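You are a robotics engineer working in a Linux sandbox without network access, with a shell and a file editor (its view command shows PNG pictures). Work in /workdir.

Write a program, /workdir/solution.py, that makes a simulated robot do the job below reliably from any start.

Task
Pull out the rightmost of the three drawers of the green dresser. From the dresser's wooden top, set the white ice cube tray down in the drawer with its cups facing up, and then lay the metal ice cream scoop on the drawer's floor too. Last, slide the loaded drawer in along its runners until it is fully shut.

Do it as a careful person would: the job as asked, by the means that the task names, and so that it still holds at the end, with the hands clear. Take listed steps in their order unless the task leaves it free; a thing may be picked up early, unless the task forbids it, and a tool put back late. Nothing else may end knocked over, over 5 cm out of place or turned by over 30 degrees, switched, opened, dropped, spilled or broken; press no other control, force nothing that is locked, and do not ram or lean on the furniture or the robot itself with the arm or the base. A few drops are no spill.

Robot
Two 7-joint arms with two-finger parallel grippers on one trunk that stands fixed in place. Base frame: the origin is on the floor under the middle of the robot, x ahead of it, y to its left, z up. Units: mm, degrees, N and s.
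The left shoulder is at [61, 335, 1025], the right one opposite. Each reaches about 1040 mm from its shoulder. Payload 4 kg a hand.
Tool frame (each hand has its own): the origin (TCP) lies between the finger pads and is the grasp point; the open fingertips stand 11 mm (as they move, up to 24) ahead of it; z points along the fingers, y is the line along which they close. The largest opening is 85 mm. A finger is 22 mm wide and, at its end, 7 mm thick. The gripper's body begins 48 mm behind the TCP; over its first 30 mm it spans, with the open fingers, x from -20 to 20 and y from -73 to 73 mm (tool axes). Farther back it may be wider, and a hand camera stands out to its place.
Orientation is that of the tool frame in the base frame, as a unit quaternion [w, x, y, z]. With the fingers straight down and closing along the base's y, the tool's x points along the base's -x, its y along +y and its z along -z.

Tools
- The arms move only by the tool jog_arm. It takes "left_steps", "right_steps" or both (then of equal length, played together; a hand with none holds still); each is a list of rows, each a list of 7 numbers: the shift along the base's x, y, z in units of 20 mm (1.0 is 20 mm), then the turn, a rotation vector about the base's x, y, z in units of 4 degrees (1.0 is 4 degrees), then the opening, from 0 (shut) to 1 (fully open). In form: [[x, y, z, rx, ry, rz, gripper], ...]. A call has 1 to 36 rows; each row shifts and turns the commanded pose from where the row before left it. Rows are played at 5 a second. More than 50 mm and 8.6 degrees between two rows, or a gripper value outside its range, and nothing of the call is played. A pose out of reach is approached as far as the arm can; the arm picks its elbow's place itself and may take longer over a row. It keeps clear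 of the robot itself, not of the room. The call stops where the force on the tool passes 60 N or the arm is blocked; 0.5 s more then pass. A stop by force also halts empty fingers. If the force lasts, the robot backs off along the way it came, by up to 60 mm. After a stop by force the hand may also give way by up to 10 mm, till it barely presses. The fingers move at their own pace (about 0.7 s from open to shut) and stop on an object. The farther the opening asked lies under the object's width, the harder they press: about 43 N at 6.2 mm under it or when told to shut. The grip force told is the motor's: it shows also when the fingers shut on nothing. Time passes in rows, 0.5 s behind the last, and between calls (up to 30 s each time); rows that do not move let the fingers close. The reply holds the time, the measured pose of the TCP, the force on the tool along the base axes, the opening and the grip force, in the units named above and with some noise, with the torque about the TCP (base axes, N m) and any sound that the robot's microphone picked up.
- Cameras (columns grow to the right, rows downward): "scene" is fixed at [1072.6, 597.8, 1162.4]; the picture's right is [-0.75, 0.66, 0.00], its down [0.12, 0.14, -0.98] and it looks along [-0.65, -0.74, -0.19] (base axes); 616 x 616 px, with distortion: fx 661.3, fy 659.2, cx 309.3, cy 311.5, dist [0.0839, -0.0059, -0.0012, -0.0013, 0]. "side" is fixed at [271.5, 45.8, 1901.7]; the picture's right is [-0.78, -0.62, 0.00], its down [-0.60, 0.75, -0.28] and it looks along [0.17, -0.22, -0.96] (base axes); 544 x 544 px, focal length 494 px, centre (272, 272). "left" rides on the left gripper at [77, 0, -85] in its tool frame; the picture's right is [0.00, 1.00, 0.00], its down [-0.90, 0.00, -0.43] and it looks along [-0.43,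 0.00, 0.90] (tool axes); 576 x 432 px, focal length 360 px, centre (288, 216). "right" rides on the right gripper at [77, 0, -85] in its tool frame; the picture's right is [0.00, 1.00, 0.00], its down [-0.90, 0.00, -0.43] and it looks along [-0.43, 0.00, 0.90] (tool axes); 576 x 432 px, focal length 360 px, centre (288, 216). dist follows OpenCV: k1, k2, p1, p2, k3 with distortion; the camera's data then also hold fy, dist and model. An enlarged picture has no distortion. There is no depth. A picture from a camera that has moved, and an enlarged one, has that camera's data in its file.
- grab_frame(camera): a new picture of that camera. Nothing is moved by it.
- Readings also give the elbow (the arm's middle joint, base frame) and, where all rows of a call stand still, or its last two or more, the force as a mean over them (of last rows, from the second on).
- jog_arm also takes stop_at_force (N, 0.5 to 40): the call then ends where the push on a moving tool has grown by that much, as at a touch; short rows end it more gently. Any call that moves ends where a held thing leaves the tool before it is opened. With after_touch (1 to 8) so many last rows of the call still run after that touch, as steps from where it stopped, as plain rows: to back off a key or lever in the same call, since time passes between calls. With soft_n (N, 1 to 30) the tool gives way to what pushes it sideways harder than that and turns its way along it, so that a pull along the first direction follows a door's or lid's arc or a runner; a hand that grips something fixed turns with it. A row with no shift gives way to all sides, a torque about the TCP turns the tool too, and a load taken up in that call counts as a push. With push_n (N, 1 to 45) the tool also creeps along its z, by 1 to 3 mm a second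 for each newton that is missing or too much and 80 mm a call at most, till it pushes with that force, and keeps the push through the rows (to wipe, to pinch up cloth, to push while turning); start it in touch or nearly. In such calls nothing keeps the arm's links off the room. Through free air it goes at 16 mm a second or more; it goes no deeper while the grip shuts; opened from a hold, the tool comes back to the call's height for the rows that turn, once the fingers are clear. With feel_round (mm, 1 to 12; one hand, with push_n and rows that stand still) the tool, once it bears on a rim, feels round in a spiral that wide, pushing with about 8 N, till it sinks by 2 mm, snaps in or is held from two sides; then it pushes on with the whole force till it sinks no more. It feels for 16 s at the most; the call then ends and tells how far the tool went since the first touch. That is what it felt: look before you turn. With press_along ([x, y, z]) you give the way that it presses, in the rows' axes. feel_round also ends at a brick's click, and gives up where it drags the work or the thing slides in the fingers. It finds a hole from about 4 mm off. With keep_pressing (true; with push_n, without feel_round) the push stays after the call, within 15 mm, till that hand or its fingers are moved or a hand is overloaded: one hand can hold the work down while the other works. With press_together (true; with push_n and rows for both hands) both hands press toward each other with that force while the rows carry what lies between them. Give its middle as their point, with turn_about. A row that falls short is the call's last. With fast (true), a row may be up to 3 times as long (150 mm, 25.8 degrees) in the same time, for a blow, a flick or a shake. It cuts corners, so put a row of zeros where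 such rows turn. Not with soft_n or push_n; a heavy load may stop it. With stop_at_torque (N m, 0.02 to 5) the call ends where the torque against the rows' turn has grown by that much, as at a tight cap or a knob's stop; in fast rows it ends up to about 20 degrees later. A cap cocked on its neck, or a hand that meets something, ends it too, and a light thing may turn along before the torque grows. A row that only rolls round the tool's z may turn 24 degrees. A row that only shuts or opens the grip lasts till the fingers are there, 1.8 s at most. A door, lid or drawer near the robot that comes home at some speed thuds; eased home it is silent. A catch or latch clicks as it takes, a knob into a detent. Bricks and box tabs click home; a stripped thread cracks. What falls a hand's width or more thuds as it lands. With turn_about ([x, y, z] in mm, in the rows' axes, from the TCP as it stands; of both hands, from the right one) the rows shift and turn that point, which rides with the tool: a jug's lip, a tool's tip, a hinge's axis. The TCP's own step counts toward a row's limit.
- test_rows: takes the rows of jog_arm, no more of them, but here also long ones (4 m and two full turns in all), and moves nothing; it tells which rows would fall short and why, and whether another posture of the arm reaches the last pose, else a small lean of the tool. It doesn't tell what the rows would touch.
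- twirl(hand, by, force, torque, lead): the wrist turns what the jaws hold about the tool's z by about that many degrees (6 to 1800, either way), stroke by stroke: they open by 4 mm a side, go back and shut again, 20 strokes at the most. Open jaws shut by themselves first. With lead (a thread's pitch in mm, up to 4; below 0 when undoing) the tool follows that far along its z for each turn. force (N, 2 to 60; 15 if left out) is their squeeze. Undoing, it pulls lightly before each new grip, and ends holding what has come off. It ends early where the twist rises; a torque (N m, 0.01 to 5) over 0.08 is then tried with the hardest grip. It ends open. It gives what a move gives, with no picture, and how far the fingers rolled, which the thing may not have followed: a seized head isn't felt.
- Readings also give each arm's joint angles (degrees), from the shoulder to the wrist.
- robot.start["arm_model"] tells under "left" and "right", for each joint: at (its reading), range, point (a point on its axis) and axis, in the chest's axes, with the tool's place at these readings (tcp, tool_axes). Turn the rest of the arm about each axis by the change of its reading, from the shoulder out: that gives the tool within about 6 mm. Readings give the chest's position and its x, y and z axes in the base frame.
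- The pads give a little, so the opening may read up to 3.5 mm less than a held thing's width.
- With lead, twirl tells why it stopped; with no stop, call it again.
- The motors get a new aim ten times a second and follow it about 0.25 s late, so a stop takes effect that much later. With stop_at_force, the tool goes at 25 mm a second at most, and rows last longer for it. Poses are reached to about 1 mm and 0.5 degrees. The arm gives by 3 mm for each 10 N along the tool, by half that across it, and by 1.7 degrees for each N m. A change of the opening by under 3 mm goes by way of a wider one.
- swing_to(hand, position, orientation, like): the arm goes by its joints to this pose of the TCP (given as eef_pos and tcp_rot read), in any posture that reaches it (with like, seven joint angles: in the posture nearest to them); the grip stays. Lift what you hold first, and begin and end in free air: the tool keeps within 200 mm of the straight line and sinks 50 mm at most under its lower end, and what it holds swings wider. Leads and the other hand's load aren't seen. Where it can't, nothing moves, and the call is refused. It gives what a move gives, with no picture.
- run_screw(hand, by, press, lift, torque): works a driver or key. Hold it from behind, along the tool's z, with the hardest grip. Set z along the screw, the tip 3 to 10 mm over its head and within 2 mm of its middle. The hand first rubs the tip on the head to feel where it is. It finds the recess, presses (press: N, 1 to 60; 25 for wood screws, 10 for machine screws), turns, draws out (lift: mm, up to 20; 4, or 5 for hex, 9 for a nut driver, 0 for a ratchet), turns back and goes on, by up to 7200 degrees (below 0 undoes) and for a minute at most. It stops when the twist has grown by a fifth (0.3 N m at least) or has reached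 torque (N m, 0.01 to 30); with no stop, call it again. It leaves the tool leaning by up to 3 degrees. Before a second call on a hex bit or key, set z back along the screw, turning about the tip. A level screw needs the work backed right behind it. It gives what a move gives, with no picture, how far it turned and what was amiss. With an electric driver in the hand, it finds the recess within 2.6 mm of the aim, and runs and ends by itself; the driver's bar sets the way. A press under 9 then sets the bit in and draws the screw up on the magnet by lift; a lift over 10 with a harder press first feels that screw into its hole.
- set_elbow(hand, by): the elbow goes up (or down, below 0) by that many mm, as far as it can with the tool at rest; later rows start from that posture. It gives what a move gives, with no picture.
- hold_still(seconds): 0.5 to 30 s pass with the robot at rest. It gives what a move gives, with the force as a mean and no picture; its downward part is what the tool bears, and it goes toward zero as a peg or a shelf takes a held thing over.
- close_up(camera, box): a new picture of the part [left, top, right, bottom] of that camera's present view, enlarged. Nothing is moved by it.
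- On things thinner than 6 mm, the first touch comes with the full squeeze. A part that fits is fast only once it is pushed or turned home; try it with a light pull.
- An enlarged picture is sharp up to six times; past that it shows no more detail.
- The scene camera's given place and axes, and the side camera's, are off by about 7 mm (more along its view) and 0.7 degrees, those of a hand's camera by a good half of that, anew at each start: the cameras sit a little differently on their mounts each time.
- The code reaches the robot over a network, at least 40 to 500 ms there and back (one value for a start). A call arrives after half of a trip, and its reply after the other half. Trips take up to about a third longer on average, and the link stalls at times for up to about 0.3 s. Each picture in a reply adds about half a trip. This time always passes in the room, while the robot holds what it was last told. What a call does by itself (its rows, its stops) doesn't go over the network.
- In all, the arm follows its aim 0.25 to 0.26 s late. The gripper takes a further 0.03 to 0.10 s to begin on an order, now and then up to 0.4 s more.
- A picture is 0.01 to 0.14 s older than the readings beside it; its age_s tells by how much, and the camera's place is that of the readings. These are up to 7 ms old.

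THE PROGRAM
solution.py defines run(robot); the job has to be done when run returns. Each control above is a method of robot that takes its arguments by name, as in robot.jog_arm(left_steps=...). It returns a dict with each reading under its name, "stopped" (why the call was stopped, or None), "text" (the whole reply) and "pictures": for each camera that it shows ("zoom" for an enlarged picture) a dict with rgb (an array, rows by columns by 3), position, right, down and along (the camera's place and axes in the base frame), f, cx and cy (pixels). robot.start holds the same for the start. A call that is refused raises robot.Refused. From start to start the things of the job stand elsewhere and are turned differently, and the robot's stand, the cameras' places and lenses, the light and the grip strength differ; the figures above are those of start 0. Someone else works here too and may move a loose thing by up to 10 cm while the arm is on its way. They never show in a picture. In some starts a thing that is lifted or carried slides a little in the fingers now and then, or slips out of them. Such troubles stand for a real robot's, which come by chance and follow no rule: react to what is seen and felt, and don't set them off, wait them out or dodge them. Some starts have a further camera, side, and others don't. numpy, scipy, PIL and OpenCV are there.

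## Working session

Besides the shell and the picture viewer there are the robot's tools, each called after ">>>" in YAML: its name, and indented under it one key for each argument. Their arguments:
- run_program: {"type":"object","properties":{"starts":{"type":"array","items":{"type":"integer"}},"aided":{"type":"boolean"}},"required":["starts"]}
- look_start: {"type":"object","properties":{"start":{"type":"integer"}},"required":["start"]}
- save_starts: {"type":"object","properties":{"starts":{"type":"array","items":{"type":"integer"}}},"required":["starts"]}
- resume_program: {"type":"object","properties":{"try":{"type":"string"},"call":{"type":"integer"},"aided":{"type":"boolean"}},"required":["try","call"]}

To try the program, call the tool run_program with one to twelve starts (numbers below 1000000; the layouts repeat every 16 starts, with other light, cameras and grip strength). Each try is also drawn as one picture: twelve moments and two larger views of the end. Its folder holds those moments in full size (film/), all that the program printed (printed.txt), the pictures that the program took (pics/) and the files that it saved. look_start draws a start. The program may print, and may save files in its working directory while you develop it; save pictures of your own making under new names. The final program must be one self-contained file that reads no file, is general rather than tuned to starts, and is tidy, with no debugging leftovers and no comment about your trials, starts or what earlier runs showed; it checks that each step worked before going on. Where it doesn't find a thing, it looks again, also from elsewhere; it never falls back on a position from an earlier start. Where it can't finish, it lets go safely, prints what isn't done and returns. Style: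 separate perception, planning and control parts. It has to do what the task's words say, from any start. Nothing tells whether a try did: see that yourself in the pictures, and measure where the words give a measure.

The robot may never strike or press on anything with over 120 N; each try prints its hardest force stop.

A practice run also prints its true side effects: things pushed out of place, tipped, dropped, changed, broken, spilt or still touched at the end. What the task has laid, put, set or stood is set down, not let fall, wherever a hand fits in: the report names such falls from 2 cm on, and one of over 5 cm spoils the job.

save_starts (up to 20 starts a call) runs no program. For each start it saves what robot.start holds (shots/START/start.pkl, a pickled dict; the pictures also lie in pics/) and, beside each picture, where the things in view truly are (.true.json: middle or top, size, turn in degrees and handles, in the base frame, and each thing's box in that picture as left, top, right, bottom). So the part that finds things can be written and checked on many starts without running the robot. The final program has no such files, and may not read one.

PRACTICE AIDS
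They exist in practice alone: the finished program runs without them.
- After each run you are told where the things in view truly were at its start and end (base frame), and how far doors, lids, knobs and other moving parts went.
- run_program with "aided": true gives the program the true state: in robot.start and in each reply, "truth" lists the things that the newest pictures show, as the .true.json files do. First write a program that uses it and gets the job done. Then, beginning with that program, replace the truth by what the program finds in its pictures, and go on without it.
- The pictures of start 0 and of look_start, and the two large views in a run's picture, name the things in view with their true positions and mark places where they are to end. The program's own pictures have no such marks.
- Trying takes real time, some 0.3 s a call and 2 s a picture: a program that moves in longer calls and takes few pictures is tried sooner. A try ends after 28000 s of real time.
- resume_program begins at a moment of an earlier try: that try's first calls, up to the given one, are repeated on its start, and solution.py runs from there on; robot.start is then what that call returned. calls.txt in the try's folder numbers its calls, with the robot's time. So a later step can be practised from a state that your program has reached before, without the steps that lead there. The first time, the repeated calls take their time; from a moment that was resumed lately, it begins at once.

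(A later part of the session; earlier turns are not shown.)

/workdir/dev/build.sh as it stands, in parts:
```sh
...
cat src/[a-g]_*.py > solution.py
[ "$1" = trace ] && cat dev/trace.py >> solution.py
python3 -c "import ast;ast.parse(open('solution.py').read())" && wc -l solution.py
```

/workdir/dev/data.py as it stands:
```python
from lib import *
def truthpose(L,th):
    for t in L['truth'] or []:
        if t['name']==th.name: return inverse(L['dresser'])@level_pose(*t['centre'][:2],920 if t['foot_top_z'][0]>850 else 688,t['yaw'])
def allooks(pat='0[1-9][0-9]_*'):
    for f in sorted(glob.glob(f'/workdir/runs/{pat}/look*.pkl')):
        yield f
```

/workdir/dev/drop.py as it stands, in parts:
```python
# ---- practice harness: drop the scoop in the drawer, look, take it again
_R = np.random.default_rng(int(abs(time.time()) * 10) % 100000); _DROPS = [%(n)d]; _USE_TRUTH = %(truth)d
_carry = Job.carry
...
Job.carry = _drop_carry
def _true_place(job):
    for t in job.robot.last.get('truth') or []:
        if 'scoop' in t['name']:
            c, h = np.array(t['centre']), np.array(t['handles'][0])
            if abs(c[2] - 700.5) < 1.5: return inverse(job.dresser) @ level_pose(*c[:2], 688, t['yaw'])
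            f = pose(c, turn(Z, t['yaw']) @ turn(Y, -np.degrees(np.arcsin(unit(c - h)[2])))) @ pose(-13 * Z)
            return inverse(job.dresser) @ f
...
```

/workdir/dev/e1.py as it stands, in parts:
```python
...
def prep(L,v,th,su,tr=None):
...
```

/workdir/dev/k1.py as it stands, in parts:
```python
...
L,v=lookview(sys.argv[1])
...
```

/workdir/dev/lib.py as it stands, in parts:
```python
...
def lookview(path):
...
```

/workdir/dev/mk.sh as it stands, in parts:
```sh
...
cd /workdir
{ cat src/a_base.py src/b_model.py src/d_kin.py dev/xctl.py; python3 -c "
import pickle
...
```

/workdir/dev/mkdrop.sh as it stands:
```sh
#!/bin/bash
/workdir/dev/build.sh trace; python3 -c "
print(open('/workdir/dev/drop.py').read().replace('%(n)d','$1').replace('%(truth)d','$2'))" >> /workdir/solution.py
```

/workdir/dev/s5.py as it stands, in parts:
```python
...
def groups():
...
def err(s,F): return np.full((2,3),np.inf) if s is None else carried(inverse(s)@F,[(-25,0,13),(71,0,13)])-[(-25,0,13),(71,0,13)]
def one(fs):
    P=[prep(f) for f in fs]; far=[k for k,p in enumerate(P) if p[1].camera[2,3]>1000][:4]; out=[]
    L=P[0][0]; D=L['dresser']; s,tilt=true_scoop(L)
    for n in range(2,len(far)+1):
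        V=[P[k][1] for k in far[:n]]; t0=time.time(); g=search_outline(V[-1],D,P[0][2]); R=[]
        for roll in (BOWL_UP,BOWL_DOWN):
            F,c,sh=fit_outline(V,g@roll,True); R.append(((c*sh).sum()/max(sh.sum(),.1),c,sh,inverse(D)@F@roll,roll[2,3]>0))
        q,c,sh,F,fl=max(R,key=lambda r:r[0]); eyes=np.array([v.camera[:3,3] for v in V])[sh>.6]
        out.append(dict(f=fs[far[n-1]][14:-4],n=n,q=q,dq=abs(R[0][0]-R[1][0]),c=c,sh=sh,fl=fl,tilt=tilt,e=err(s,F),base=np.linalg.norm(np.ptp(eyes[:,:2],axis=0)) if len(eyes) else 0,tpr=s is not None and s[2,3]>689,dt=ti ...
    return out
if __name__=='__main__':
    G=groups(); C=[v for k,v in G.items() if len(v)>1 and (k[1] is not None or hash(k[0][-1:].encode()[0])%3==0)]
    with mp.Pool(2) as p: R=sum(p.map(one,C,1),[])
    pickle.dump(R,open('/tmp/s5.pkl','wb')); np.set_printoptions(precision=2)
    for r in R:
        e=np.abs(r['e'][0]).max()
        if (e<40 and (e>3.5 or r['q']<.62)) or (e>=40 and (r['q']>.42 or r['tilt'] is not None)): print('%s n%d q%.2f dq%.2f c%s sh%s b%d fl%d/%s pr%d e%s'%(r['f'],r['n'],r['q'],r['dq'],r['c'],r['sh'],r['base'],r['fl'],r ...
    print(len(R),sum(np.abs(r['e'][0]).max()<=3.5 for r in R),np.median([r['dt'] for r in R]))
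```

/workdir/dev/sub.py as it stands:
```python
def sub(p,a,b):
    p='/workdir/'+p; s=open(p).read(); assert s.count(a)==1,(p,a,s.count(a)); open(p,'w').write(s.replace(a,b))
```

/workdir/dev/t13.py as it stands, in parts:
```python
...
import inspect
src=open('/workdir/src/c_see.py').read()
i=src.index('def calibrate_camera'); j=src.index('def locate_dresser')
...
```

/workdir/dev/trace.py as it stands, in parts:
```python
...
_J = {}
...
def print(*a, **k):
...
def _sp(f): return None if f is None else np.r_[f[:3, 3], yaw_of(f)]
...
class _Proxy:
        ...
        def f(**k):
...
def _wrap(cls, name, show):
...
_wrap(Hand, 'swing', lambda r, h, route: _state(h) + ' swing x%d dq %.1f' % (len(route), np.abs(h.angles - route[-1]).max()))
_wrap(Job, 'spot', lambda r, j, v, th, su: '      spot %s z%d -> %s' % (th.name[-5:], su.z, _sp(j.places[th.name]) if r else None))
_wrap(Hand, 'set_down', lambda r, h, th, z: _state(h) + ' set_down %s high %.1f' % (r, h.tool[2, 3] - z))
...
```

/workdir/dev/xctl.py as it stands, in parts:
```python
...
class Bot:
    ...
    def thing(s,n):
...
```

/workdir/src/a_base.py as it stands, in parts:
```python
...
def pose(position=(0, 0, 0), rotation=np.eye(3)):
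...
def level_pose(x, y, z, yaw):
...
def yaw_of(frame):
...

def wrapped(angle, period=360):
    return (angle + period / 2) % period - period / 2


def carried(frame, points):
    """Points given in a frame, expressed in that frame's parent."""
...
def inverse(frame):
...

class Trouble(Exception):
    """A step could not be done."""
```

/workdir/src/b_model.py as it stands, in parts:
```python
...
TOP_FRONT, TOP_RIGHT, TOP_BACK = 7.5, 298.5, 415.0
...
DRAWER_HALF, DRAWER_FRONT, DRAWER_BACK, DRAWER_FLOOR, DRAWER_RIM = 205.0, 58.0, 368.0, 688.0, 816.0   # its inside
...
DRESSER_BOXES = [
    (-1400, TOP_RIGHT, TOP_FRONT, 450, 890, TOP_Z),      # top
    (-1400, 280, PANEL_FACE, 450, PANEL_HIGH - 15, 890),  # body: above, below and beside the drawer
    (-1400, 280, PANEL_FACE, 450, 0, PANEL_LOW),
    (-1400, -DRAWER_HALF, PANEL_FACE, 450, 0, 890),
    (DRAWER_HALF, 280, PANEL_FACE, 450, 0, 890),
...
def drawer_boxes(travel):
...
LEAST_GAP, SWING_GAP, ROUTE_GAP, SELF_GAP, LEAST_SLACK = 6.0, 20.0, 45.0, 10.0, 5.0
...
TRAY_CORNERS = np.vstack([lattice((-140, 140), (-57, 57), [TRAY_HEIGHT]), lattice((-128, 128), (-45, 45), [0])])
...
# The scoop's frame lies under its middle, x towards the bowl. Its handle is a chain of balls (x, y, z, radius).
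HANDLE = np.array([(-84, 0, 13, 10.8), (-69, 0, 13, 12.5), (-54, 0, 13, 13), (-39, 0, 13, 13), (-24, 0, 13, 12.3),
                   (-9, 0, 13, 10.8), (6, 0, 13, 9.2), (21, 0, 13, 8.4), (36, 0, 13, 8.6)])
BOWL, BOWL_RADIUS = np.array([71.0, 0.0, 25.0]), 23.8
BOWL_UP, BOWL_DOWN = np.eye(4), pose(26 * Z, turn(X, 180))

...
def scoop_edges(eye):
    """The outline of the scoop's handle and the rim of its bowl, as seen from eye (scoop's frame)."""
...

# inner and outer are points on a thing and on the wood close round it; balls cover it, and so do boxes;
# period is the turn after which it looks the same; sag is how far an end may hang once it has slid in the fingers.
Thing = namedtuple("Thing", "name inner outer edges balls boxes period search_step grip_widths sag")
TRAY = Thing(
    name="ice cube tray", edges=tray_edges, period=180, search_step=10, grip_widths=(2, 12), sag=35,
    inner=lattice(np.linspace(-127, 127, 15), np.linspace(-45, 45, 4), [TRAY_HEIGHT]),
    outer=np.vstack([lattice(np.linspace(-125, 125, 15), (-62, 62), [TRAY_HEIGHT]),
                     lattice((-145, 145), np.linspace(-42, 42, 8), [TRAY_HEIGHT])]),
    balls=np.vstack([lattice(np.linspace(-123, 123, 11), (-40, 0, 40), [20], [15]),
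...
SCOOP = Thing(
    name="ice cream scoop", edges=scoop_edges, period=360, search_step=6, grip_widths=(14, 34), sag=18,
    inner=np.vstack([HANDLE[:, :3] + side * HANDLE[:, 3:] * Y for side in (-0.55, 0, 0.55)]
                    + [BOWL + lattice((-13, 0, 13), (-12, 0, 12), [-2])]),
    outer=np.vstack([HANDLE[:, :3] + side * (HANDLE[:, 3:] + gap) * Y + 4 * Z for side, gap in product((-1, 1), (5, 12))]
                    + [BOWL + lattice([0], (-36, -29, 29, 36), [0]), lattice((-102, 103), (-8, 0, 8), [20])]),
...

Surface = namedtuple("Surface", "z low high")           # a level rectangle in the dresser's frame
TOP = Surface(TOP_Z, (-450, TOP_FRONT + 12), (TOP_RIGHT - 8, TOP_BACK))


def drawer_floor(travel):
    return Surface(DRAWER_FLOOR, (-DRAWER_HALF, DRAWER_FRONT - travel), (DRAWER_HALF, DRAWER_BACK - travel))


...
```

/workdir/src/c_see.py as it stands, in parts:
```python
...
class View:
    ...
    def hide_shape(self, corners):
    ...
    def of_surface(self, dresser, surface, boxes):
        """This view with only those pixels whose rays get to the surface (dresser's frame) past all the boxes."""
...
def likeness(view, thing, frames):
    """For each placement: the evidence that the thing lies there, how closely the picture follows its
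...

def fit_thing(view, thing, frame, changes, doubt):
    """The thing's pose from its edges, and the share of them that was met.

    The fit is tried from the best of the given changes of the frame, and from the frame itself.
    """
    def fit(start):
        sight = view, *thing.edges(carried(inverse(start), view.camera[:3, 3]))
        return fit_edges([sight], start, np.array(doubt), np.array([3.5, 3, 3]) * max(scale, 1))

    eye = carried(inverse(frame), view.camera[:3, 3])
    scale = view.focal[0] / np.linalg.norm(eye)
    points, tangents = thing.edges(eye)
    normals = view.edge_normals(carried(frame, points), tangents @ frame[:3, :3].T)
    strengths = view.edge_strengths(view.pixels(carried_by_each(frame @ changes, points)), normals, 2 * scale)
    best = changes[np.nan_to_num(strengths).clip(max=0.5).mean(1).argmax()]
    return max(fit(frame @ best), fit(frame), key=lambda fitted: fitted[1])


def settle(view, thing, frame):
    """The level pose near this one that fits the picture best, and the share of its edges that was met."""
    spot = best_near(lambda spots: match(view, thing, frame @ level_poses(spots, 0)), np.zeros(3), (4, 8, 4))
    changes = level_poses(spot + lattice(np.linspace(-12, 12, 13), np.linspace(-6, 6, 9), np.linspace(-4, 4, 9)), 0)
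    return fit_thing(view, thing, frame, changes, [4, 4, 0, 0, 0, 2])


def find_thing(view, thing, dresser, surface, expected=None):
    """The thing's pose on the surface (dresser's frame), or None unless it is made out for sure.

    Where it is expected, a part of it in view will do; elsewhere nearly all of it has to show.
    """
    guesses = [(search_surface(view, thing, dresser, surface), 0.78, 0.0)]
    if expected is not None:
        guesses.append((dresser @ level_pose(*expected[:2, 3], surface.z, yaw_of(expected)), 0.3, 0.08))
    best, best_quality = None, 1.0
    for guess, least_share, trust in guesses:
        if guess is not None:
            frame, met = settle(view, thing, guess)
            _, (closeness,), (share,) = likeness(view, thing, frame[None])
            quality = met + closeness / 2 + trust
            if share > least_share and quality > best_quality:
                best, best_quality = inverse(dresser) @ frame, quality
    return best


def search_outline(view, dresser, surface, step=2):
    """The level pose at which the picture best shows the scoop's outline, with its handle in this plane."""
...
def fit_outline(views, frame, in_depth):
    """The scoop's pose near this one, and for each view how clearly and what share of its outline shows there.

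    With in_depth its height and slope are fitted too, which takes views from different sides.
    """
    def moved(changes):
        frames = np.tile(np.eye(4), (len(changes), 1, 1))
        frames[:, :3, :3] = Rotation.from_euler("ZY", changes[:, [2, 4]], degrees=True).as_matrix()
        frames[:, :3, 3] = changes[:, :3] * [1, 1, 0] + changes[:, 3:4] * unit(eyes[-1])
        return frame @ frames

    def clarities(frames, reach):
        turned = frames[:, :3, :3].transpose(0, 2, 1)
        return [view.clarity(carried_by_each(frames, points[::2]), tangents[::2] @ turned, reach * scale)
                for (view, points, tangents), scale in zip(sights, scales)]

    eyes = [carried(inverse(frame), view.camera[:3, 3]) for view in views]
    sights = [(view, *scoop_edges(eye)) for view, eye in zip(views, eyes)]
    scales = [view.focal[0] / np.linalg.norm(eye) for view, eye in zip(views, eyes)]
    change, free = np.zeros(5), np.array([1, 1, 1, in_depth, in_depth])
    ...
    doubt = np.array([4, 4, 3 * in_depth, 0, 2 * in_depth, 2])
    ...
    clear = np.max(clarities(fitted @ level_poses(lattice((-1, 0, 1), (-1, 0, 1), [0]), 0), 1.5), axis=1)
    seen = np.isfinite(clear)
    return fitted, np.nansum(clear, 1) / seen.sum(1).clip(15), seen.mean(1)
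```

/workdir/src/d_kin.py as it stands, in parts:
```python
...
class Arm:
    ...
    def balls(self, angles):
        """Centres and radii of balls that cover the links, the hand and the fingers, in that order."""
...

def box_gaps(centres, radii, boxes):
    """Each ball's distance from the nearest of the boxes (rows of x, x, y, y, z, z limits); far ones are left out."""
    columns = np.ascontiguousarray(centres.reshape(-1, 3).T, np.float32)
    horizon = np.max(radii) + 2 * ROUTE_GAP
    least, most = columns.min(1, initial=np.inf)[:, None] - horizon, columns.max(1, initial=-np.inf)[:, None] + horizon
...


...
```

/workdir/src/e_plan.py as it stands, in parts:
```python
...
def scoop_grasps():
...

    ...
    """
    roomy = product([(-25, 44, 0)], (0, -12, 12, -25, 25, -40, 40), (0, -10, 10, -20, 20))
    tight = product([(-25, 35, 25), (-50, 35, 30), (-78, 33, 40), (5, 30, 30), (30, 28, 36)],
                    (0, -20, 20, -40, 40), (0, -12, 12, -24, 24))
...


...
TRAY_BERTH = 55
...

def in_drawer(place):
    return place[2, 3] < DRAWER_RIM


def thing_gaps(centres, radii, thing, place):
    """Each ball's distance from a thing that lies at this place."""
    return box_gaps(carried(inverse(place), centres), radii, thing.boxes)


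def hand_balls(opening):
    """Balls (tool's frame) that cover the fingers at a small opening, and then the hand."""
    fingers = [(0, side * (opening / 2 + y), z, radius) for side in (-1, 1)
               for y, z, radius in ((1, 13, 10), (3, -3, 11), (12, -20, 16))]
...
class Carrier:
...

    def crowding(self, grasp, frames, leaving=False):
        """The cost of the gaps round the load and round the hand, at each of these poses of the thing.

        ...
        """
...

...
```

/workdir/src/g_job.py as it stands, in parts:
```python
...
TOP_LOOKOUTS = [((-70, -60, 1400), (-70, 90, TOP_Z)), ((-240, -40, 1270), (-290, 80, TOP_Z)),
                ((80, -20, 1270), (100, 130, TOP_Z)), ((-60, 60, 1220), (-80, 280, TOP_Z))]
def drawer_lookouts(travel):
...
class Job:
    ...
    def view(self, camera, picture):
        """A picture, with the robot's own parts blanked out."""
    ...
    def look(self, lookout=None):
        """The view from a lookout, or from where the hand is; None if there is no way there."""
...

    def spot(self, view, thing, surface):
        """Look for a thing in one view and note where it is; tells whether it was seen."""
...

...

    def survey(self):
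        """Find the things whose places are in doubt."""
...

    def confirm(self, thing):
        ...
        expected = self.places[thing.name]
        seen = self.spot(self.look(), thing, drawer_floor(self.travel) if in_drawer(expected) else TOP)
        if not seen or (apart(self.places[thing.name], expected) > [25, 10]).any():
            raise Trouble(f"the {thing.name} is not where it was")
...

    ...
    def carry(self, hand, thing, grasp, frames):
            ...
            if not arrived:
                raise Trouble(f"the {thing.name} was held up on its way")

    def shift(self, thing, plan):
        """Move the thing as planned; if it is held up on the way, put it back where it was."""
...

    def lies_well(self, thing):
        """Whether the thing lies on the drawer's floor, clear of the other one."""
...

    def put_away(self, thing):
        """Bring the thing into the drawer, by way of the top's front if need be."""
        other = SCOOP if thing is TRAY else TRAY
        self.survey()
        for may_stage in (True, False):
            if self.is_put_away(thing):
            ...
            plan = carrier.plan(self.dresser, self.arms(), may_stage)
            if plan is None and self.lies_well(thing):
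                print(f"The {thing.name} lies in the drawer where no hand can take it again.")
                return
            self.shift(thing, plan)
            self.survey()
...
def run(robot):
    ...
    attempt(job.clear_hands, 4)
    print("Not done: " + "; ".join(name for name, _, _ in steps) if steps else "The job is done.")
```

```bash
cd /workdir/dev && python3 - <<'E'
from sub import sub
sub('src/b_model.py','''HANDLE = np.array([(-84, 0, 13, 10.8), (-69, 0, 13, 12.5), (-54, 0, 13, 13), (-39, 0, 13, 13), (-24, 0, 13, 12.3),
                   (-9, 0, 13, 10.8), (6, 0, 13, 9.2), (21, 0, 13, 8.4), (36, 0, 13, 8.6)])
BOWL, BOWL_RADIUS = np.array([71.0, 0.0, 25.0]), 23.8''','''HANDLE = np.array([(-84, 0, 12, 10.8), (-69, 0, 12.5, 12.5), (-54, 0, 13, 13), (-39, 0, 13, 13), (-24, 0, 14, 12.3),
                   (-9, 0, 15, 10.8), (6, 0, 16, 9.2), (21, 0, 17.5, 8.4), (36, 0, 19, 8.6)])
BOWL, BOWL_RADIUS = np.array([71.0, 0.0, 24.0]), 23.5''')
sub('src/c_see.py','''    """The scoop's pose near this one, and for each view how clearly and what share of its outline shows there.

    With in_depth its height and slope are fitted too, which takes views from different sides.
    """''','''    """How clearly the views show the scoop's outline near this pose, the share of it in each, and its pose.

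    With in_depth its height and slope are fitted too, which takes views from different sides.
    """''')
sub('src/c_see.py','''    seen = np.isfinite(clear)
    return fitted, np.nansum(clear, 1) / seen.sum(1).clip(15), seen.mean(1)
''','''    seen = np.isfinite(clear)
    return np.nansum(clear) / max(seen.sum(), 15), seen.mean(1), fitted


def settle_outline(views, frame, in_depth=False):
    """Like fit_outline, whether the bowl lies up or down; the pose is given as if it lay up."""
    fits = [(*fit_outline(views, frame @ roll, in_depth), roll) for roll in (BOWL_UP, BOWL_DOWN)]
    quality, shares, fitted, roll = max(fits, key=lambda fit: fit[0])
    return quality, shares, fitted @ roll


def levelled(frame, z):
    return level_pose(*frame[:2, 3], z, yaw_of(frame))


def find_scoop_in_drawer(views, dresser, surface, expected=None):
    """The scoop's pose (dresser's frame) on the drawer's floor or propped up by the tray; None unless it is sure.

    There it mirrors the wood all round and is known by its outline alone, seen from two sides.
    """
    guesses = [] if expected is None else [dresser @ expected]
    for guess in [*guesses, search_outline(views[-1], dresser, surface)]:
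        quality, shares, frame = settle_outline(views, guess, in_depth=True)
        if carried(frame, [(-84, 0, 0), (71, 0, 0)])[:, 2].max() < DRAWER_FLOOR + 18:
            quality, shares, frame = settle_outline(views, levelled(frame, DRAWER_FLOOR))
        eyes = np.array([view.camera[:3, 3] for view in views])[shares > 0.6]
        if quality > 0.6 and len(eyes) and np.linalg.norm(np.ptp(eyes, axis=0)) > 80:
            return inverse(dresser) @ frame
    return None
''')
s=open('s5.py').read()
a=s.index("t0=time.time(); g="); b=s.index("        out.append(dict")
s=s[:a]+'''t0=time.time(); g=search_outline(V[-1],D,P[0][2])
        q,sh,F=settle_outline(V,g,True); q1=q; top=carried(F, [(-84, 0, 0), (71, 0, 0)])[:, 2].max()-688
        if top<18: q,sh,F=settle_outline(V,levelled(F,688))
        F=inverse(D)@F; eyes=np.array([v.camera[:3,3] for v in V])[sh>.6]
        out.append(dict(f=fs[far[n-1]][14:-4],n=n,q=q,q1=q1,top=top,sh=sh,tilt=tilt,e=err(s,F),base=np.linalg.norm(np.ptp(eyes,axis=0)) if len(eyes) else 0,tpr=s is not None and s[2,3]>689,dt=time.time()-t0))
    if s is not None:
        for k,p in enumerate(P):
            if p[1].camera[2,3]<1000:
                q,sh,F=settle_outline([p[1]],D@s@level_pose(4,-3,0,1.5)); F=inverse(D)@F
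                out.append(dict(f=fs[k][14:-4],n=1,q=q,q1=q,top=0,sh=sh,tilt=tilt,e=err(s,F),base=0,tpr=s[2,3]>689,dt=0))
    return out
if __name__=='__main__':
    G=groups(); C=[v for k,v in G.items() if len(v)>1 and (k[1] is not None or hash(k[0][-1:].encode()[0])%3==0)]
    with mp.Pool(2) as p: R=sum(p.map(one,C,1),[])
    pickle.dump(R,open('/tmp/s5.pkl','wb')); np.set_printoptions(precision=2)
    for r in R:
        e=np.abs(r['e'][0]).max()
        if (e<40 and (e>3.5 or r['q']<.65)) or (e>=40 and (r['q']>.5 or r['tilt'] is not None)): print('%s n%d q%.2f/%.2f top%d sh%s b%d t%s pr%d e%s'%(r['f'],r['n'],r['q'],r['q1'],r['top'],r['sh'],r['base'],r['tilt'],r['tpr'],r['e'].round().ravel()))
    print(len(R),sum(np.abs(r['e'][0]).max()<=3.5 for r in R),np.median([r['dt'] for r in R]))
    for p in (0,1): print(sorted(round(r['top']) for r in R if r['n']>1 and r['tpr']==p and r['tilt'] is not None))
'''
open('s5.py','w').write(s)
E
time OMP_NUM_THREADS=1 timeout 570 python3 s5.py
```

```text
012_start2/look113 n1 q0.00/0.00 top0 sh[0.] b0 t1 pr0 e[ -8. -11.  -0.  -8. -16.  -0.]
013_start10/look077 n3 q0.55/0.55 top28 sh[0.61 0.86 0.8 ] b253 tNone pr0 e[inf inf inf inf inf inf]
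017_start19/look042 n2 q0.51/0.52 top-3 sh[0.43 0.47] b0 tNone pr0 e[inf inf inf inf inf inf]
017_start19/look046 n3 q0.56/0.57 top-6 sh[0.39 0.25 0.45] b0 tNone pr0 e[inf inf inf inf inf inf]
018_start15/look017 n1 q0.70/0.70 top0 sh[0.25] b0 t167 pr1 e[11.  5.  0. 11. 15. -0.]
019_start23/look091 n2 q0.62/0.67 top-8 sh[1. 1.] b252 t178 pr0 e[-1.  5.  0. -1.  5.  0.]
019_start23/look095 n3 q0.70/0.69 top4 sh[1. 1. 1.] b271 t178 pr0 e[-2.  4.  0. -2.  4.  0.]
019_start23/look100 n4 q0.71/0.72 top0 sh[1. 1. 1. 1.] b271 t178 pr0 e[-2.  4.  0. -2.  4.  0.]
019_start23/look135 n2 q0.59/0.67 top-1 sh[1.   0.96] b181 t177 pr0 e[-1.  5.  0. -1.  3.  0.]
019_start23/look139 n3 q0.65/0.67 top1 sh[1.   0.96 1.  ] b262 t177 pr0 e[-2.  4.  0. -2.  4.  0.]
019_start23/look144 n4 q0.66/0.68 top1 sh[1.   0.96 1.   1.  ] b266 t177 pr0 e[-1.  4.  0. -1.  4.  0.]
019_start32/look084 n2 q0.64/0.67 top0 sh[0.92 1.  ] b263 t177 pr0 e[ 1.  0. -0.  1.  0. -0.]
019_start38/look095 n2 q0.73/0.73 top32 sh[1. 1.] b233 t18 pr1 e[-3.  3. -5. -3.  5.  0.]
019_start38/look099 n3 q0.74/0.74 top21 sh[1. 1. 1.] b272 t18 pr1 e[  1.   1.  -6.   1.   3. -11.]
019_start38/look104 n4 q0.75/0.75 top21 sh[1. 1. 1. 1.] b272 t18 pr1 e[  1.   2.  -6.   1.   3. -11.]
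020_start23/look010 n1 q0.86/0.86 top0 sh[1.] b0 t13 pr0 e[-4. -0.  0. -4.  1.  0.]
021_start32/look102 n2 q0.64/0.65 top1 sh[1. 1.] b257 t177 pr0 e[ 1.  0. -0.  1. -0. -0.]
021_start34/look131 n3 q0.76/0.76 top46 sh[1. 1. 1.] b265 t22 pr1 e[ 0.  0.  6. -0. -1. 17.]
021_start34/look134 n4 q0.76/0.76 top46 sh[1. 1. 1. 1.] b266 t22 pr1 e[ 1.  0.  6.  0. -2. 17.]
021_start34/look177 n4 q0.76/0.76 top40 sh[1. 1. 1. 1.] b268 t6 pr1 e[ 2.  1.  6.  1. -0. 13.]
021_start38/look095 n2 q0.75/0.75 top27 sh[0.92 1.  ] b142 t9 pr1 e[ -2.  -0.  -7.  -2.   1. -11.]
021_start38/look230 n2 q0.76/0.76 top30 sh[0.69 1.  ] b231 t10 pr1 e[-1.  0. -5. -1.  2. -7.]
021_start41/look153 n3 q0.74/0.74 top20 sh[1. 1. 1.] b268 t15 pr1 e[  3.   1.  -4.   2.   4. -12.]
021_start45/look126 n2 q0.75/0.78 top4 sh[1. 1.] b146 t179 pr0 e[ -1.  -4.   0.  -2. -12.   0.]
021_start45/look130 n3 q0.73/0.77 top3 sh[1. 1. 1.] b267 t179 pr0 e[ -1.  -5.  -0.  -1. -12.  -0.]
88 51 3.447909116744995
[-9, -5, -1, -1, -1, -1, -1, -1, -1, -1, 0, 0, 1, 1, 1, 2, 3, 3, 3, 3, 4, 4, 4, 4, 4, 5, 5, 6, 8, 12, 15]
[21, 21, 22, 28, 28, 30, 31, 32, 32, 32, 32, 33, 34, 35, 41, 46, 47]
real	2m50.555s
user	5m7.893s
sys	0m20.740s
```

```bash
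cd /workdir/dev && python3 - <<'E'
from sub import sub
s=open('/workdir/src/c_see.py').read()
a=s.index('def find_scoop_in_drawer')
s=s[:a]+'''def find_by_outline(views, dresser, surface, expected):
    """The scoop's pose (dresser's frame) on the drawer's floor or propped up by the tray; None unless it is sure.

    In the drawer it mirrors wood all round and is known by its outline alone, seen from two sides.
    """
    def guesses():
        if expected is not None and in_drawer(expected):
            yield dresser @ expected
        yield search_outline(views[-1], dresser, surface)

    for guess in guesses() if len(views) > 1 else []:
        quality, shares, frame = settle_outline(views, guess, in_depth=True)
        if carried(frame, [(-84, 0, 0), (71, 0, 0)])[:, 2].max() < DRAWER_FLOOR + 17:
            quality, shares, frame = settle_outline(views, levelled(frame, DRAWER_FLOOR))
        eyes = np.array([view.camera[:3, 3] for view in views])[shares > 0.6]
        if quality > 0.6 and len(eyes) and np.linalg.norm(np.ptp(eyes, axis=0)) > 80:
            return inverse(dresser) @ frame
    return None


def refit_by_outline(view, dresser, expected):
    """The scoop's pose in the drawer from close by, at the height it is known to have; None unless it shows there."""
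    quality, (share,), frame = settle_outline([view], dresser @ expected)
    return inverse(dresser) @ frame if quality > 0.55 and share > 0.3 else None
'''
s=s.replace('''def levelled(frame, z):
    return level_pose(*frame[:2, 3], z, yaw_of(frame))


''','').replace('dresser @ level_pose(*expected[:2, 3], surface.z, yaw_of(expected))','dresser @ levelled(expected, surface.z)')
open('/workdir/src/c_see.py','w').write(s)
sub('src/a_base.py','''def wrapped(''','''def levelled(frame, z):
    return level_pose(*frame[:2, 3], z, yaw_of(frame))


def wrapped(''')
sub('src/e_plan.py','''def in_drawer(place):
    return place[2, 3] < DRAWER_RIM


''','')
sub('src/b_model.py','''def drawer_floor(travel):
    return Surface(DRAWER_FLOOR, (-DRAWER_HALF, DRAWER_FRONT - travel), (DRAWER_HALF, DRAWER_BACK - travel))
''','''def drawer_level(travel, height=0):
    return Surface(DRAWER_FLOOR + height, (-DRAWER_HALF, DRAWER_FRONT - travel), (DRAWER_HALF, DRAWER_BACK - travel))


def in_drawer(place):
    return place[2, 3] < DRAWER_RIM
''')
s=open('/workdir/src/g_job.py').read()
a=s.index('    def spot(self'); b=s.index('    def survey')
s=s[:a]+'''    def spot(self, thing, inside, lookouts, close_by=False):
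        """Look for a thing in the drawer or on the top, from one lookout after another, and note where it is."""
        by_outline = inside and thing is SCOOP
        surface = drawer_level(self.travel, 27 * by_outline) if inside else TOP
        expected, views = self.places.get(thing.name), []
        for view in filter(None, map(self.look, lookouts)):
            views.append(view.of_surface(self.dresser, surface, DRESSER_BOXES + drawer_boxes(self.travel)))
            if by_outline:
                place = (refit_by_outline(views[-1], self.dresser, expected) if close_by
                         else find_by_outline(views, self.dresser, surface, expected))
            else:
                if thing is SCOOP:
                    views[-1].hide_shape(carried(self.dresser @ self.places[TRAY.name], TRAY_CORNERS))
                place = find_thing(views[-1], thing, self.dresser, surface, expected)
            if place is not None:
                self.places[thing.name] = place
                return True
        return False

    def find(self, thing):
        """Search the top and the drawer, beginning where the thing was last; tells whether it was found."""
        areas = [(False, TOP_LOOKOUTS), (True, drawer_lookouts(self.travel))]
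        last = self.places.get(thing.name)
        if last is not None and (in_drawer(last) or last[1, 3] < TOP_FRONT):
            areas.reverse()
        first = [] if thing is TRAY and last is None else [None]
        return any(self.spot(thing, inside, first + lookouts) for inside, lookouts in areas)

'''+s[b:]
open('/workdir/src/g_job.py','w').write(s)
sub('src/g_job.py','''        seen = self.spot(self.look(), thing, drawer_floor(self.travel) if in_drawer(expected) else TOP)
''','''        seen = self.spot(thing, in_drawer(expected), [None], close_by=True)
''')
s=open('/workdir/src/g_job.py').read()
a=s.index('    def lies_well'); b=s.index('    def put_away')
s=s[:a]+'''    def is_on_floor(self, thing):
        """Whether the thing lies flat on the drawer's floor."""
        return self.places[thing.name][2, 3] < DRAWER_FLOOR + 3

    def is_put_away(self, thing):
        """Whether the thing was set down in the drawer and lies there, the tray with room for the scoop."""
        place = self.places[thing.name]
        in_berth = abs(place[0, 3] - TRAY_BERTH) < 20 and abs(wrapped(yaw_of(place), 180)) < 8
        return thing.name in self.stowed and self.is_on_floor(thing) and (in_berth or in_drawer(self.places[SCOOP.name]))

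'''+s[b:]
s=s.replace("if plan is None and self.lies_well(thing):","if plan is None and self.is_on_floor(thing):")
open('/workdir/src/g_job.py','w').write(s)
E
grep -n "drawer_floor" /workdir/src/*.py /workdir/dev/*.py | cut -c1-100
```

```text
/workdir/dev/e1.py:12:        for su in (TOP,drawer_floor(L['travel'])):
/workdir/dev/e4.py:5:    L,v=lookview('/workdir/runs/%s.pkl'%f); D=L['dresser']; su=drawer_floor(L['
/workdir/dev/e5.py:14:        L,v=lookview('/workdir/runs/%s.pkl'%f); D=L['dresser']; su=drawer_floo
/workdir/dev/e6.py:6:        L,v=lookview('/workdir/runs/%s.pkl'%f); D=L['dresser']; su=drawer_floor
/workdir/dev/s2.py:47:    L,v=lookview(f); D=L['dresser']; su=drawer_floor(L['travel']); w=v.of_surf
/workdir/dev/s5.py:9:    L,v=lookview(f); su=drawer_floor(L['travel']); su=su._replace(z=su.z+27)
```

```bash
cd /workdir/dev && python3 - <<'E'
from sub import sub
import re
# layering: distances belong to geometry / models
s=open('/workdir/src/d_kin.py').read()
a=s.index('def box_gaps'); b=s.index('def crowding')
part=s[a:b]; open('/workdir/src/d_kin.py','w').write(s[:a]+s[b:])
part=part.replace('horizon = np.max(radii) + 2 * ROUTE_GAP','horizon = np.max(radii) + 90')
sub('src/a_base.py','class Trouble(',part+'class Trouble(')
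sub('src/e_plan.py','''def thing_gaps(centres, radii, thing, place):
    """Each ball's distance from a thing that lies at this place."""
    return box_gaps(carried(inverse(place), centres), radii, thing.boxes)


''','')
sub('src/b_model.py','''
Surface = namedtuple(''','''

def thing_gaps(centres, radii, thing, place):
    """Each ball's distance from a thing that lies at this place."""
    return box_gaps(carried(inverse(place), centres), radii, thing.boxes)


Surface = namedtuple(''')
sub('src/c_see.py','def find_by_outline(views, dresser, surface, expected):','def find_by_outline(views, dresser, surface, expected, tray):')
sub('src/c_see.py','''        if carried(frame, [(-84, 0, 0), (71, 0, 0)])[:, 2].max() < DRAWER_FLOOR + 17:
''','''        balls = carried(frame, SCOOP.balls[:, :3])
        if balls[:, 2].max() < DRAWER_FLOOR + 32 or thing_gaps(balls, SCOOP.balls[:, 3], TRAY, dresser @ tray).min() > 10:
''')
sub('src/g_job.py','find_by_outline(views, self.dresser, surface, expected))','find_by_outline(views, self.dresser, surface, expected, self.places[TRAY.name]))')
sub('src/g_job.py','''                raise Trouble(f"the {thing.name} was held up on its way")
''','''                raise Trouble(f"the {thing.name} was held up on its way")
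        self.places[thing.name] = levelled(self.places[thing.name], frames[-1][2, 3])
''')
sub('src/g_job.py','''                print(f"The {thing.name} lies in the drawer where no hand can take it again.")
                return
''','''                return
''')
sub('src/g_job.py','''        """Bring the thing into the drawer, by way of the top's front if need be."""''','''        """Bring the thing into the drawer, by way of the top's front if need be.

        One that lies on the drawer's floor where no hand can take it again is left there.
        """''')
sub('src/g_job.py','''    print("Not done: " + "; ".join(name for name, _, _ in steps) if steps else "The job is done.")''','''    undone = [name for name, _, _ in steps] or [f"lay the {thing.name} afresh, which fell into the drawer out of reach"
                                                for thing in (TRAY, SCOOP) if thing.name not in job.stowed]
    print("Not done: " + "; ".join(undone) if undone else "The job is done.")''')
sub('src/e_plan.py',', (5, 30, 30), (30, 28, 36)],',', (5, 30, 30)],')
sub('src/b_model.py','grip_widths=(14, 34)','grip_widths=(10, 34)')
sub('dev/trace.py','''_wrap(Job, 'spot', lambda r, j, v, th, su: '      spot %s z%d -> %s' % (th.name[-5:], su.z, _sp(j.places[th.name]) if r else None))''',
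'''_wrap(Job, 'spot', lambda r, j, th, inside, *a, **k: '      spot %s inside=%s -> %s' % (th.name[-5:], inside, _sp(j.places[th.name]) if r else None))
_wrap(globals(), 'settle_outline', lambda r, V, f, in_depth=False: '         outline depth=%d %s pitch %.0f q %.2f shares %s' % (in_depth, _sp(inverse(_J['job'].dresser) @ r[2]), np.degrees(np.arcsin(r[2][2, 0])), r[0], r[1]))''')
s=open('drop.py').read(); s=s[:s.index('def _true_place')].replace("; _USE_TRUTH = %(truth)d",""); s=s.replace("_R = np.random.default_rng(int(abs(time.time()) * 10) % 100000)","_R = np.random.default_rng()"); open('drop.py','w').write(s)
E
sed -i 's/drawer_floor(/drawer_level(/' e1.py s5.py; OMP_NUM_THREADS=1 timeout 560 python3 p1.py $(seq 0 15) 2>&1 | cut -c1-150 | tail -40
```

```text
   scoop right cost 68(opt 59) DRAWER g10 tcp[-25.   3.] point[  0. -10.] clos1 entry[-140. -104. -110.] goal[-140. -104.  -90.] route2 t3
7 travel 270 open left 10 [ 0.7  0.7 -0. ] 270| shut left 10 [ 0.7  0.7 -0. ]| look left 7 0  t3
    tray right cost 40(opt 25) DRAWER g4 tcp[35.  0.] point[-0.  0.] clos1 entry[  25. -104.  180.] goal[  55. -104.  180.] route2 t4
   scoop right cost 97(opt 87) stage g40 tcp[-25.   7.] point[  0. -20.] clos1 entry[ 20.  80. 180.] goal[ 20.  80. 180.] route2 t4
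   scoop right cost 71(opt 59) DRAWER g10 tcp[-25.   3.] point[  0. -10.] clos1 entry[-140. -104. -110.] goal[-140. -104.  -90.] route1 t3
8 travel 270 open left 9 [ 0.7  0.7 -0.2] 270| shut left 9 [ 0.7  0.7 -0.2]| look left 6 0  t3
    tray right cost 95(opt 84) stage g31 tcp[ 53. -26.] point[ 0. 20.] clos0 entry[20. 80.  0.] goal[20. 80.  0.] route2 t4
    tray right cost 19(opt 8) DRAWER g0 tcp[0. 0.] point[-0.  0.] clos1 entry[  25. -104.    0.] goal[  55. -104.    0.] route2 t3
   scoop left cost 79(opt 55) DRAWER g10 tcp[-18.   0.] point[-25.   0.] clos1 entry[ -86.  -80. -130.] goal[-116.  -32.  -90.] route1 t1
9 travel 270 open left 10 [ 0.7  0.7 -0.2] 270| shut left 9 [ 0.7  0.7 -0.2]| look left 7 0  t3
    tray right cost 74(opt 68) stage g23 tcp[-18. -26.] point[ 0. 20.] clos0 entry[20. 80.  0.] goal[20. 80.  0.] route1 t4
    tray right cost 13(opt 8) DRAWER g0 tcp[0. 0.] point[-0.  0.] clos1 entry[  25. -104.    0.] goal[  55. -104.    0.] route1 t3
   scoop right cost 80(opt 73) stage g27 tcp[-14.   0.] point[-40.   0.] clos1 entry[20. 80.  0.] goal[20. 80.  0.] route1 t2
   scoop right cost 71(opt 61) DRAWER g10 tcp[-25.  -3.] point[ 0. 10.] clos1 entry[-140. -104.  110.] goal[-140. -104.   90.] route1 t2
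10 travel 226 open left 10 [ 0.7  0.7 -0. ] 226| shut left 10 [ 0.7  0.7 -0. ]| look left 8 0  t2
    tray right cost 82(opt 63) stage g17 tcp[ 18. -24.] point[ 0. 10.] clos0 entry[20. 80.  0.] goal[20. 80.  0.] route2 t2
    tray right cost 19(opt 11) DRAWER g0 tcp[0. 0.] point[-0.  0.] clos1 entry[ 25. -84.   0.] goal[ 55. -72.   0.] route2 t2
   scoop right cost 73(opt 60) stage g12 tcp[-21.   3.] point[-12. -10.] clos1 entry[ 20.  80. 180.] goal[ 20.  80. 180.] route2 t2
   scoop right cost 86(opt 78) DRAWER g10 tcp[-25.  -3.] point[ 0. 10.] clos1 entry[-110.  -66.   30.] goal[-140.  -60.   90.] route2 t2
11 travel 270 open left 9 [ 0.7  0.7 -0.2] 270| shut left 9 [ 0.7  0.7 -0.2]| look left 6 0  t2
    tray right cost 84(opt 74) stage g20 tcp[-39.   0.] point[15. -0.] clos1 entry[ 20.  80. 180.] goal[ 20.  80. 180.] route3 t4
    tray right cost 20(opt 8) DRAWER g0 tcp[0. 0.] point[-0.  0.] clos1 entry[  25. -104.  180.] goal[  55. -104.  180.] route2 t2
   scoop left cost 93(opt 82) stage g27 tcp[-36.   0.] point[40.  0.] clos1 entry[20. 80. 45.] goal[20. 80. 45.] route1 t1
   scoop right cost 72(opt 59) DRAWER g10 tcp[-25.  -3.] point[ 0. 10.] clos1 entry[-110. -104.   90.] goal[-140. -104.   90.] route2 t2
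12 travel 270 open left 10 [ 0.7  0.7 -0. ] 270| shut left 10 [ 0.7  0.7 -0. ]| look left 7 0  t2
    tray right cost 85(opt 73) stage g27 tcp[-18.  28.] point[ -0. -30.] clos0 entry[ 20.  80. 180.] goal[ 20.  80. 180.] route2 t2
    tray right cost 20(opt 8) DRAWER g0 tcp[0. 0.] point[-0.  0.] clos1 entry[  25. -104.  180.] goal[  55. -104.  180.] route2 t2
   scoop right cost 68(opt 57) DRAWER g10 tcp[-25.   3.] point[  0. -10.] clos1 entry[-140. -104. -110.] goal[-140. -104.  -90.] route2 t2
13 travel 270 open left 9 [ 0.7  0.7 -0.2] 270| shut left 9 [ 0.7  0.7 -0.2]| look left 6 0  t2
    tray right cost 59(opt 41) DRAWER g10 tcp[37.  0.] point[-8.  0.] clos1 entry[  25. -104.  180.] goal[  55. -104.  180.] route2 t1
   scoop left cost 89(opt 80) stage g27 tcp[-14.   0.] point[-40.   0.] clos1 entry[ 20.  80. -45.] goal[ 20.  80. -45.] route1 t1
   scoop left cost 63(opt 54) DRAWER g10 tcp[-18.   0.] point[-25.   0.] clos1 entry[-116.  -80.  -50.] goal[-116.  -32.  -90.] route1 t1
14 travel 270 open left 9 [ 0.7  0.7 -0.2] 270| shut left 9 [ 0.7  0.7 -0.2]| look left 6 0  t2
    tray right cost 72(opt 60) DRAWER g17 tcp[-18. -24.] point[ 0. 10.] clos0 entry[ 25. -74.   0.] goal[ 55. -74.   0.] route2 t5
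   scoop right cost 80(opt 69) stage g20 tcp[-16.   3.] point[-25.  -9.] clos1 entry[20. 80.  0.] goal[20. 80.  0.] route2 t1
   scoop right cost 74(opt 61) DRAWER g10 tcp[-25.  -3.] point[ 0. 10.] clos1 entry[-140. -104.  110.] goal[-140. -104.   90.] route2 t2
15 travel 270 open left 9 [ 0.7  0.7 -0.2] 270| shut left 9 [ 0.7  0.7 -0.2]| look left 6 0  t2
    tray right cost 97(opt 81) DRAWER g23 tcp[18. 26.] point[ -0. -20.] clos0 entry[ 25. -74. 180.] goal[ 55. -62. 180.] route2 t2
   scoop right cost 59(opt 49) stage g2 tcp[-22.   0.] point[-12.   0.] clos1 entry[20. 80.  0.] goal[20. 80.  0.] route2 t3
   scoop right cost 52(opt 31) DRAWER g0 tcp[-25.   0.] point[0. 0.] clos1 entry[-124. -104.  110.] goal[-124. -104.   90.] route2 t1
```

```bash
cd /workdir/dev && cat > s7.py <<'E'
from e1 import *
G=scoop_edges.__globals__; NEW=(HANDLE.copy(),BOWL.copy(),BOWL_RADIUS)
def one(f):
    L,v=lookview(f); D=L['dresser']; t=truthpose(L,SCOOP)
    if t is None or t[2,3]<900 or L['readings'][L['camera']+'_gripper_width']<30: return []
    tt=[x for x in L['truth'] if 'scoop' in x['name']][0]
    w=prep(L,v,SCOOP,TOP,truthpose(L,TRAY))
    if likeness(w,SCOOP,(D@t)[None])[2][0]<.4: return []
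    out=[]
    for new in (0,1):
        HANDLE[:],BOWL[:],G['BOWL_RADIUS']=NEW
        if not new: HANDLE[:,2]=13; BOWL[2]=25; G['BOWL_RADIUS']=23.8
        g,met=settle(w,SCOOP,D@t@level_pose(4,-3,0,2)); cl=likeness(w,SCOOP,g[None])[1][0]; d=inverse(t)@inverse(D)@g
        out.append((met+cl/2,*carried(d,[(-25,0,0)])[0,:2]-(-25,0),yaw_of(d),w.camera[2,3]-920,tt['tilt']))
    return [out]
if __name__=='__main__':
    with mp.Pool(2) as p: R=np.array(sum(p.map(one,list(allooks('01[2-9]_*'))[::2],4),[]))
    np.set_printoptions(precision=2)
    for name,m in (('near',R[:,0,4]<260),('far',R[:,0,4]>=260)):
        for k in (0,1): print(name,m.sum(),k,'q',np.percentile(R[m,k,0],[0,3,10,50]),'err95',np.percentile(np.abs(R[m,k,1:4]),95,axis=0),'max',np.abs(R[m,k,1:4]).max(0))
    print(sorted(set(R[:,0,5])))
E
OMP_NUM_THREADS=1 timeout 560 python3 s7.py | sed 's/np.float64//g'
```

```text
near 90 0 q [1.03 1.1  1.15 1.34] err95 [4.01 2.89 1.22] max [6.76 3.27 2.24]
near 90 1 q [0.92 1.11 1.17 1.34] err95 [2.49 3.03 1.41] max [4.17 3.18 2.05]
far 40 0 q [1.15 1.16 1.2  1.31] err95 [5.02 3.15 1.32] max [6.73 4.44 1.5 ]
far 40 1 q [1.23 1.26 1.29 1.35] err95 [4.35 3.57 1.75] max [5.62 4.57 1.81]
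[(0.0), (1.0), (13.0), (14.0)]
```

```bash
cd /workdir/dev && python3 - <<'E'
s=open('s7.py').read()
s=s.replace("out.append((met+cl/2,","out.append((met+cl/2,").replace("    return [out]","    if min(out[0][0],out[1][0])<1.12: print(f[14:-4],np.round(out,2).tolist(),round(met,2),round(cl,2))\n    return [out]").replace("[::2]","")
open('s7.py','w').write(s)
E
OMP_NUM_THREADS=1 timeout 560 python3 s7.py | sed 's/np.float64//g'
```

```text
013_start4/look083 [[1.03, -3.01, -1.09, 0.26, 229.04, 0.0], [1.12, -0.95, -0.84, 0.68, 229.04, 0.0]] 0.68 0.88
013_start4/look085 [[0.98, -2.6, -2.29, -0.56, 156.73, 0.0], [1.12, -1.38, -1.98, -0.09, 156.73, 0.0]] 0.65 0.93
013_start4/look095 [[1.09, -0.97, -1.54, -1.76, 219.74, 13.0], [0.92, -1.02, -1.51, -1.58, 219.74, 13.0]] 0.49 0.86
013_start4/look098 [[1.15, -1.34, -1.34, -1.56, 229.13, 13.0], [1.11, -1.27, -1.39, -1.52, 229.13, 13.0]] 0.68 0.85
013_start4/look124 [[1.12, -1.49, -0.08, 0.41, 222.34, 1.0], [1.16, -1.44, 0.04, 0.54, 222.34, 1.0]] 0.71 0.91
013_start4/look127 [[1.08, -4.04, -0.32, 0.39, 215.3, 1.0], [1.08, -4.18, -0.33, 0.48, 215.3, 1.0]] 0.63 0.89
013_start4/look129 [[1.07, -2.1, -1.33, -0.28, 139.6, 1.0], [1.05, -1.96, -0.55, 1.15, 139.6, 1.0]] 0.6 0.91
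017_start19/look123 [[1.05, -2.47, 1.33, -0.26, 105.14, 0.0], [1.18, -1.83, 1.64, 0.17, 105.14, 0.0]] 0.76 0.84
019_start23/look023 [[1.11, -3.67, 3.2, 1.28, 472.34, 0.0], [1.38, -4.08, 3.15, 1.34, 472.34, 0.0]] 0.91 0.93
012_start3/look051 [[0.98, -3.2, 1.1, -0.55, 101.01, 0.0], [1.06, -2.67, 1.43, 0.11, 101.01, 0.0]] 0.67 0.78
012_start3/look065 [[1.1, -4.94, -0.7, 0.48, 162.85, 0.0], [1.17, -1.63, -0.19, 1.24, 162.85, 0.0]] 0.7 0.94
013_start4/look109 [[1.04, -1.47, -0.91, 1.24, 221.53, 13.0], [1.2, -2.07, -0.76, 1.36, 221.53, 13.0]] 0.75 0.92
013_start4/look114 [[1.06, -1.37, -1.36, 0.39, 156.84, 13.0], [1.18, -1.47, -0.82, 1.24, 156.84, 13.0]] 0.71 0.93
017_start17/look095 [[1.18, 2.21, 1.69, 0.81, 160.89, 14.0], [1.11, 2.0, 2.05, 1.46, 160.89, 14.0]] 0.75 0.72
near 175 0 q [0.98 1.06 1.16 1.34] err95 [3.79 2.89 1.18] max [6.76 3.27 2.24]
near 175 1 q [0.92 1.11 1.18 1.35] err95 [2.61 2.96 1.32] max [4.18 3.24 2.05]
far 75 0 q [1.11 1.16 1.2  1.3 ] err95 [5.09 3.24 1.39] max [6.88 4.44 3.41]
far 75 1 q [1.22 1.26 1.28 1.35] err95 [4.35 3.49 1.68] max [5.81 4.57 1.81]
[(0.0), (1.0), (13.0), (14.0)]
```

```bash
cd /workdir/dev && python3 - <<'E'
from sub import sub
sub('src/b_model.py','''# inner and outer are points on a thing and on the wood close round it; balls cover it, and so do boxes;
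# period is the turn after which it looks the same; sag is how far an end may hang once it has slid in the fingers.
Thing = namedtuple("Thing", "name inner outer edges balls boxes period search_step grip_widths sag")''','''# inner and outer are points on a thing and on the wood close round it; balls cover it, and so do boxes;
# sides are the ways up that it may lie; period is the turn after which it looks the same;
# sag is how far an end may hang once it has slid in the fingers.
Thing = namedtuple("Thing", "name inner outer edges balls boxes sides period search_step grip_widths sag")''')
sub('src/b_model.py','''edges=tray_edges, period=180, search_step=10, grip_widths=(2, 12), sag=35,''','''edges=tray_edges, sides=[UPRIGHT], period=180, search_step=10,
    grip_widths=(2, 12), sag=35,''')
sub('src/b_model.py','''edges=scoop_edges, period=360, search_step=6, grip_widths=(10, 34), sag=18,''','''edges=scoop_edges, sides=[UPRIGHT, BOWL_DOWN], period=360, search_step=6,
    grip_widths=(10, 34), sag=18,''')
sub('src/b_model.py','BOWL_UP, BOWL_DOWN =','UPRIGHT, BOWL_DOWN =')
sub('src/c_see.py','''    return fit_thing(view, thing, frame, changes, [4, 4, 0, 0, 0, 2])
''','''    best, best_met = frame, -np.inf
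    for side in thing.sides:
        fitted, met = fit_thing(view, thing, frame @ side, side @ changes @ side)
        if met > best_met + 0.1:
            best, best_met = fitted @ side, met
    return best, best_met
''')
sub('src/c_see.py','def fit_thing(view, thing, frame, changes, doubt):','def fit_thing(view, thing, frame, changes):')
sub('src/c_see.py','start, np.array(doubt), np.array([3.5','start, np.array([4, 4, 0, 0, 0, 2]), np.array([3.5')
sub('src/c_see.py','''    fits = [(*fit_outline(views, frame @ roll, in_depth), roll) for roll in (BOWL_UP, BOWL_DOWN)]
    quality, shares, fitted, roll = max(fits, key=lambda fit: fit[0])
    return quality, shares, fitted @ roll''','''    fits = [(*fit_outline(views, frame @ side, in_depth), side) for side in SCOOP.sides]
    quality, shares, fitted, side = max(fits, key=lambda fit: fit[0])
    return quality, shares, fitted @ side''')
E
sed -i 's/BOWL_UP/UPRIGHT/' s5.py s6.py; sed -i 's/for new in (0,1):/for new in (1,):/; s/return \[out\]/return [out*2]/; s/min(out\[0\]\[0\],out\[1\]\[0\])/out[0][0]/' s7.py; OMP_NUM_THREADS=1 timeout 560 python3 s7.py | sed 's/np.float64//g'; ./mkdrop.sh 1 0
```

```text
near 175 0 q [1.05 1.11 1.18 1.35] err95 [2.74 2.96 1.39] max [4.85 3.24 4.53]
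near 175 1 q [1.05 1.11 1.18 1.35] err95 [2.74 2.96 1.39] max [4.85 3.24 4.53]
far 75 0 q [1.22 1.26 1.28 1.35] err95 [4.35 3.49 1.68] max [5.81 4.57 1.81]
far 75 1 q [1.22 1.26 1.28 1.35] err95 [4.35 3.49 1.68] max [5.81 4.57 1.81]
[(0.0), (1.0), (13.0), (14.0)]
1590 solution.py
```

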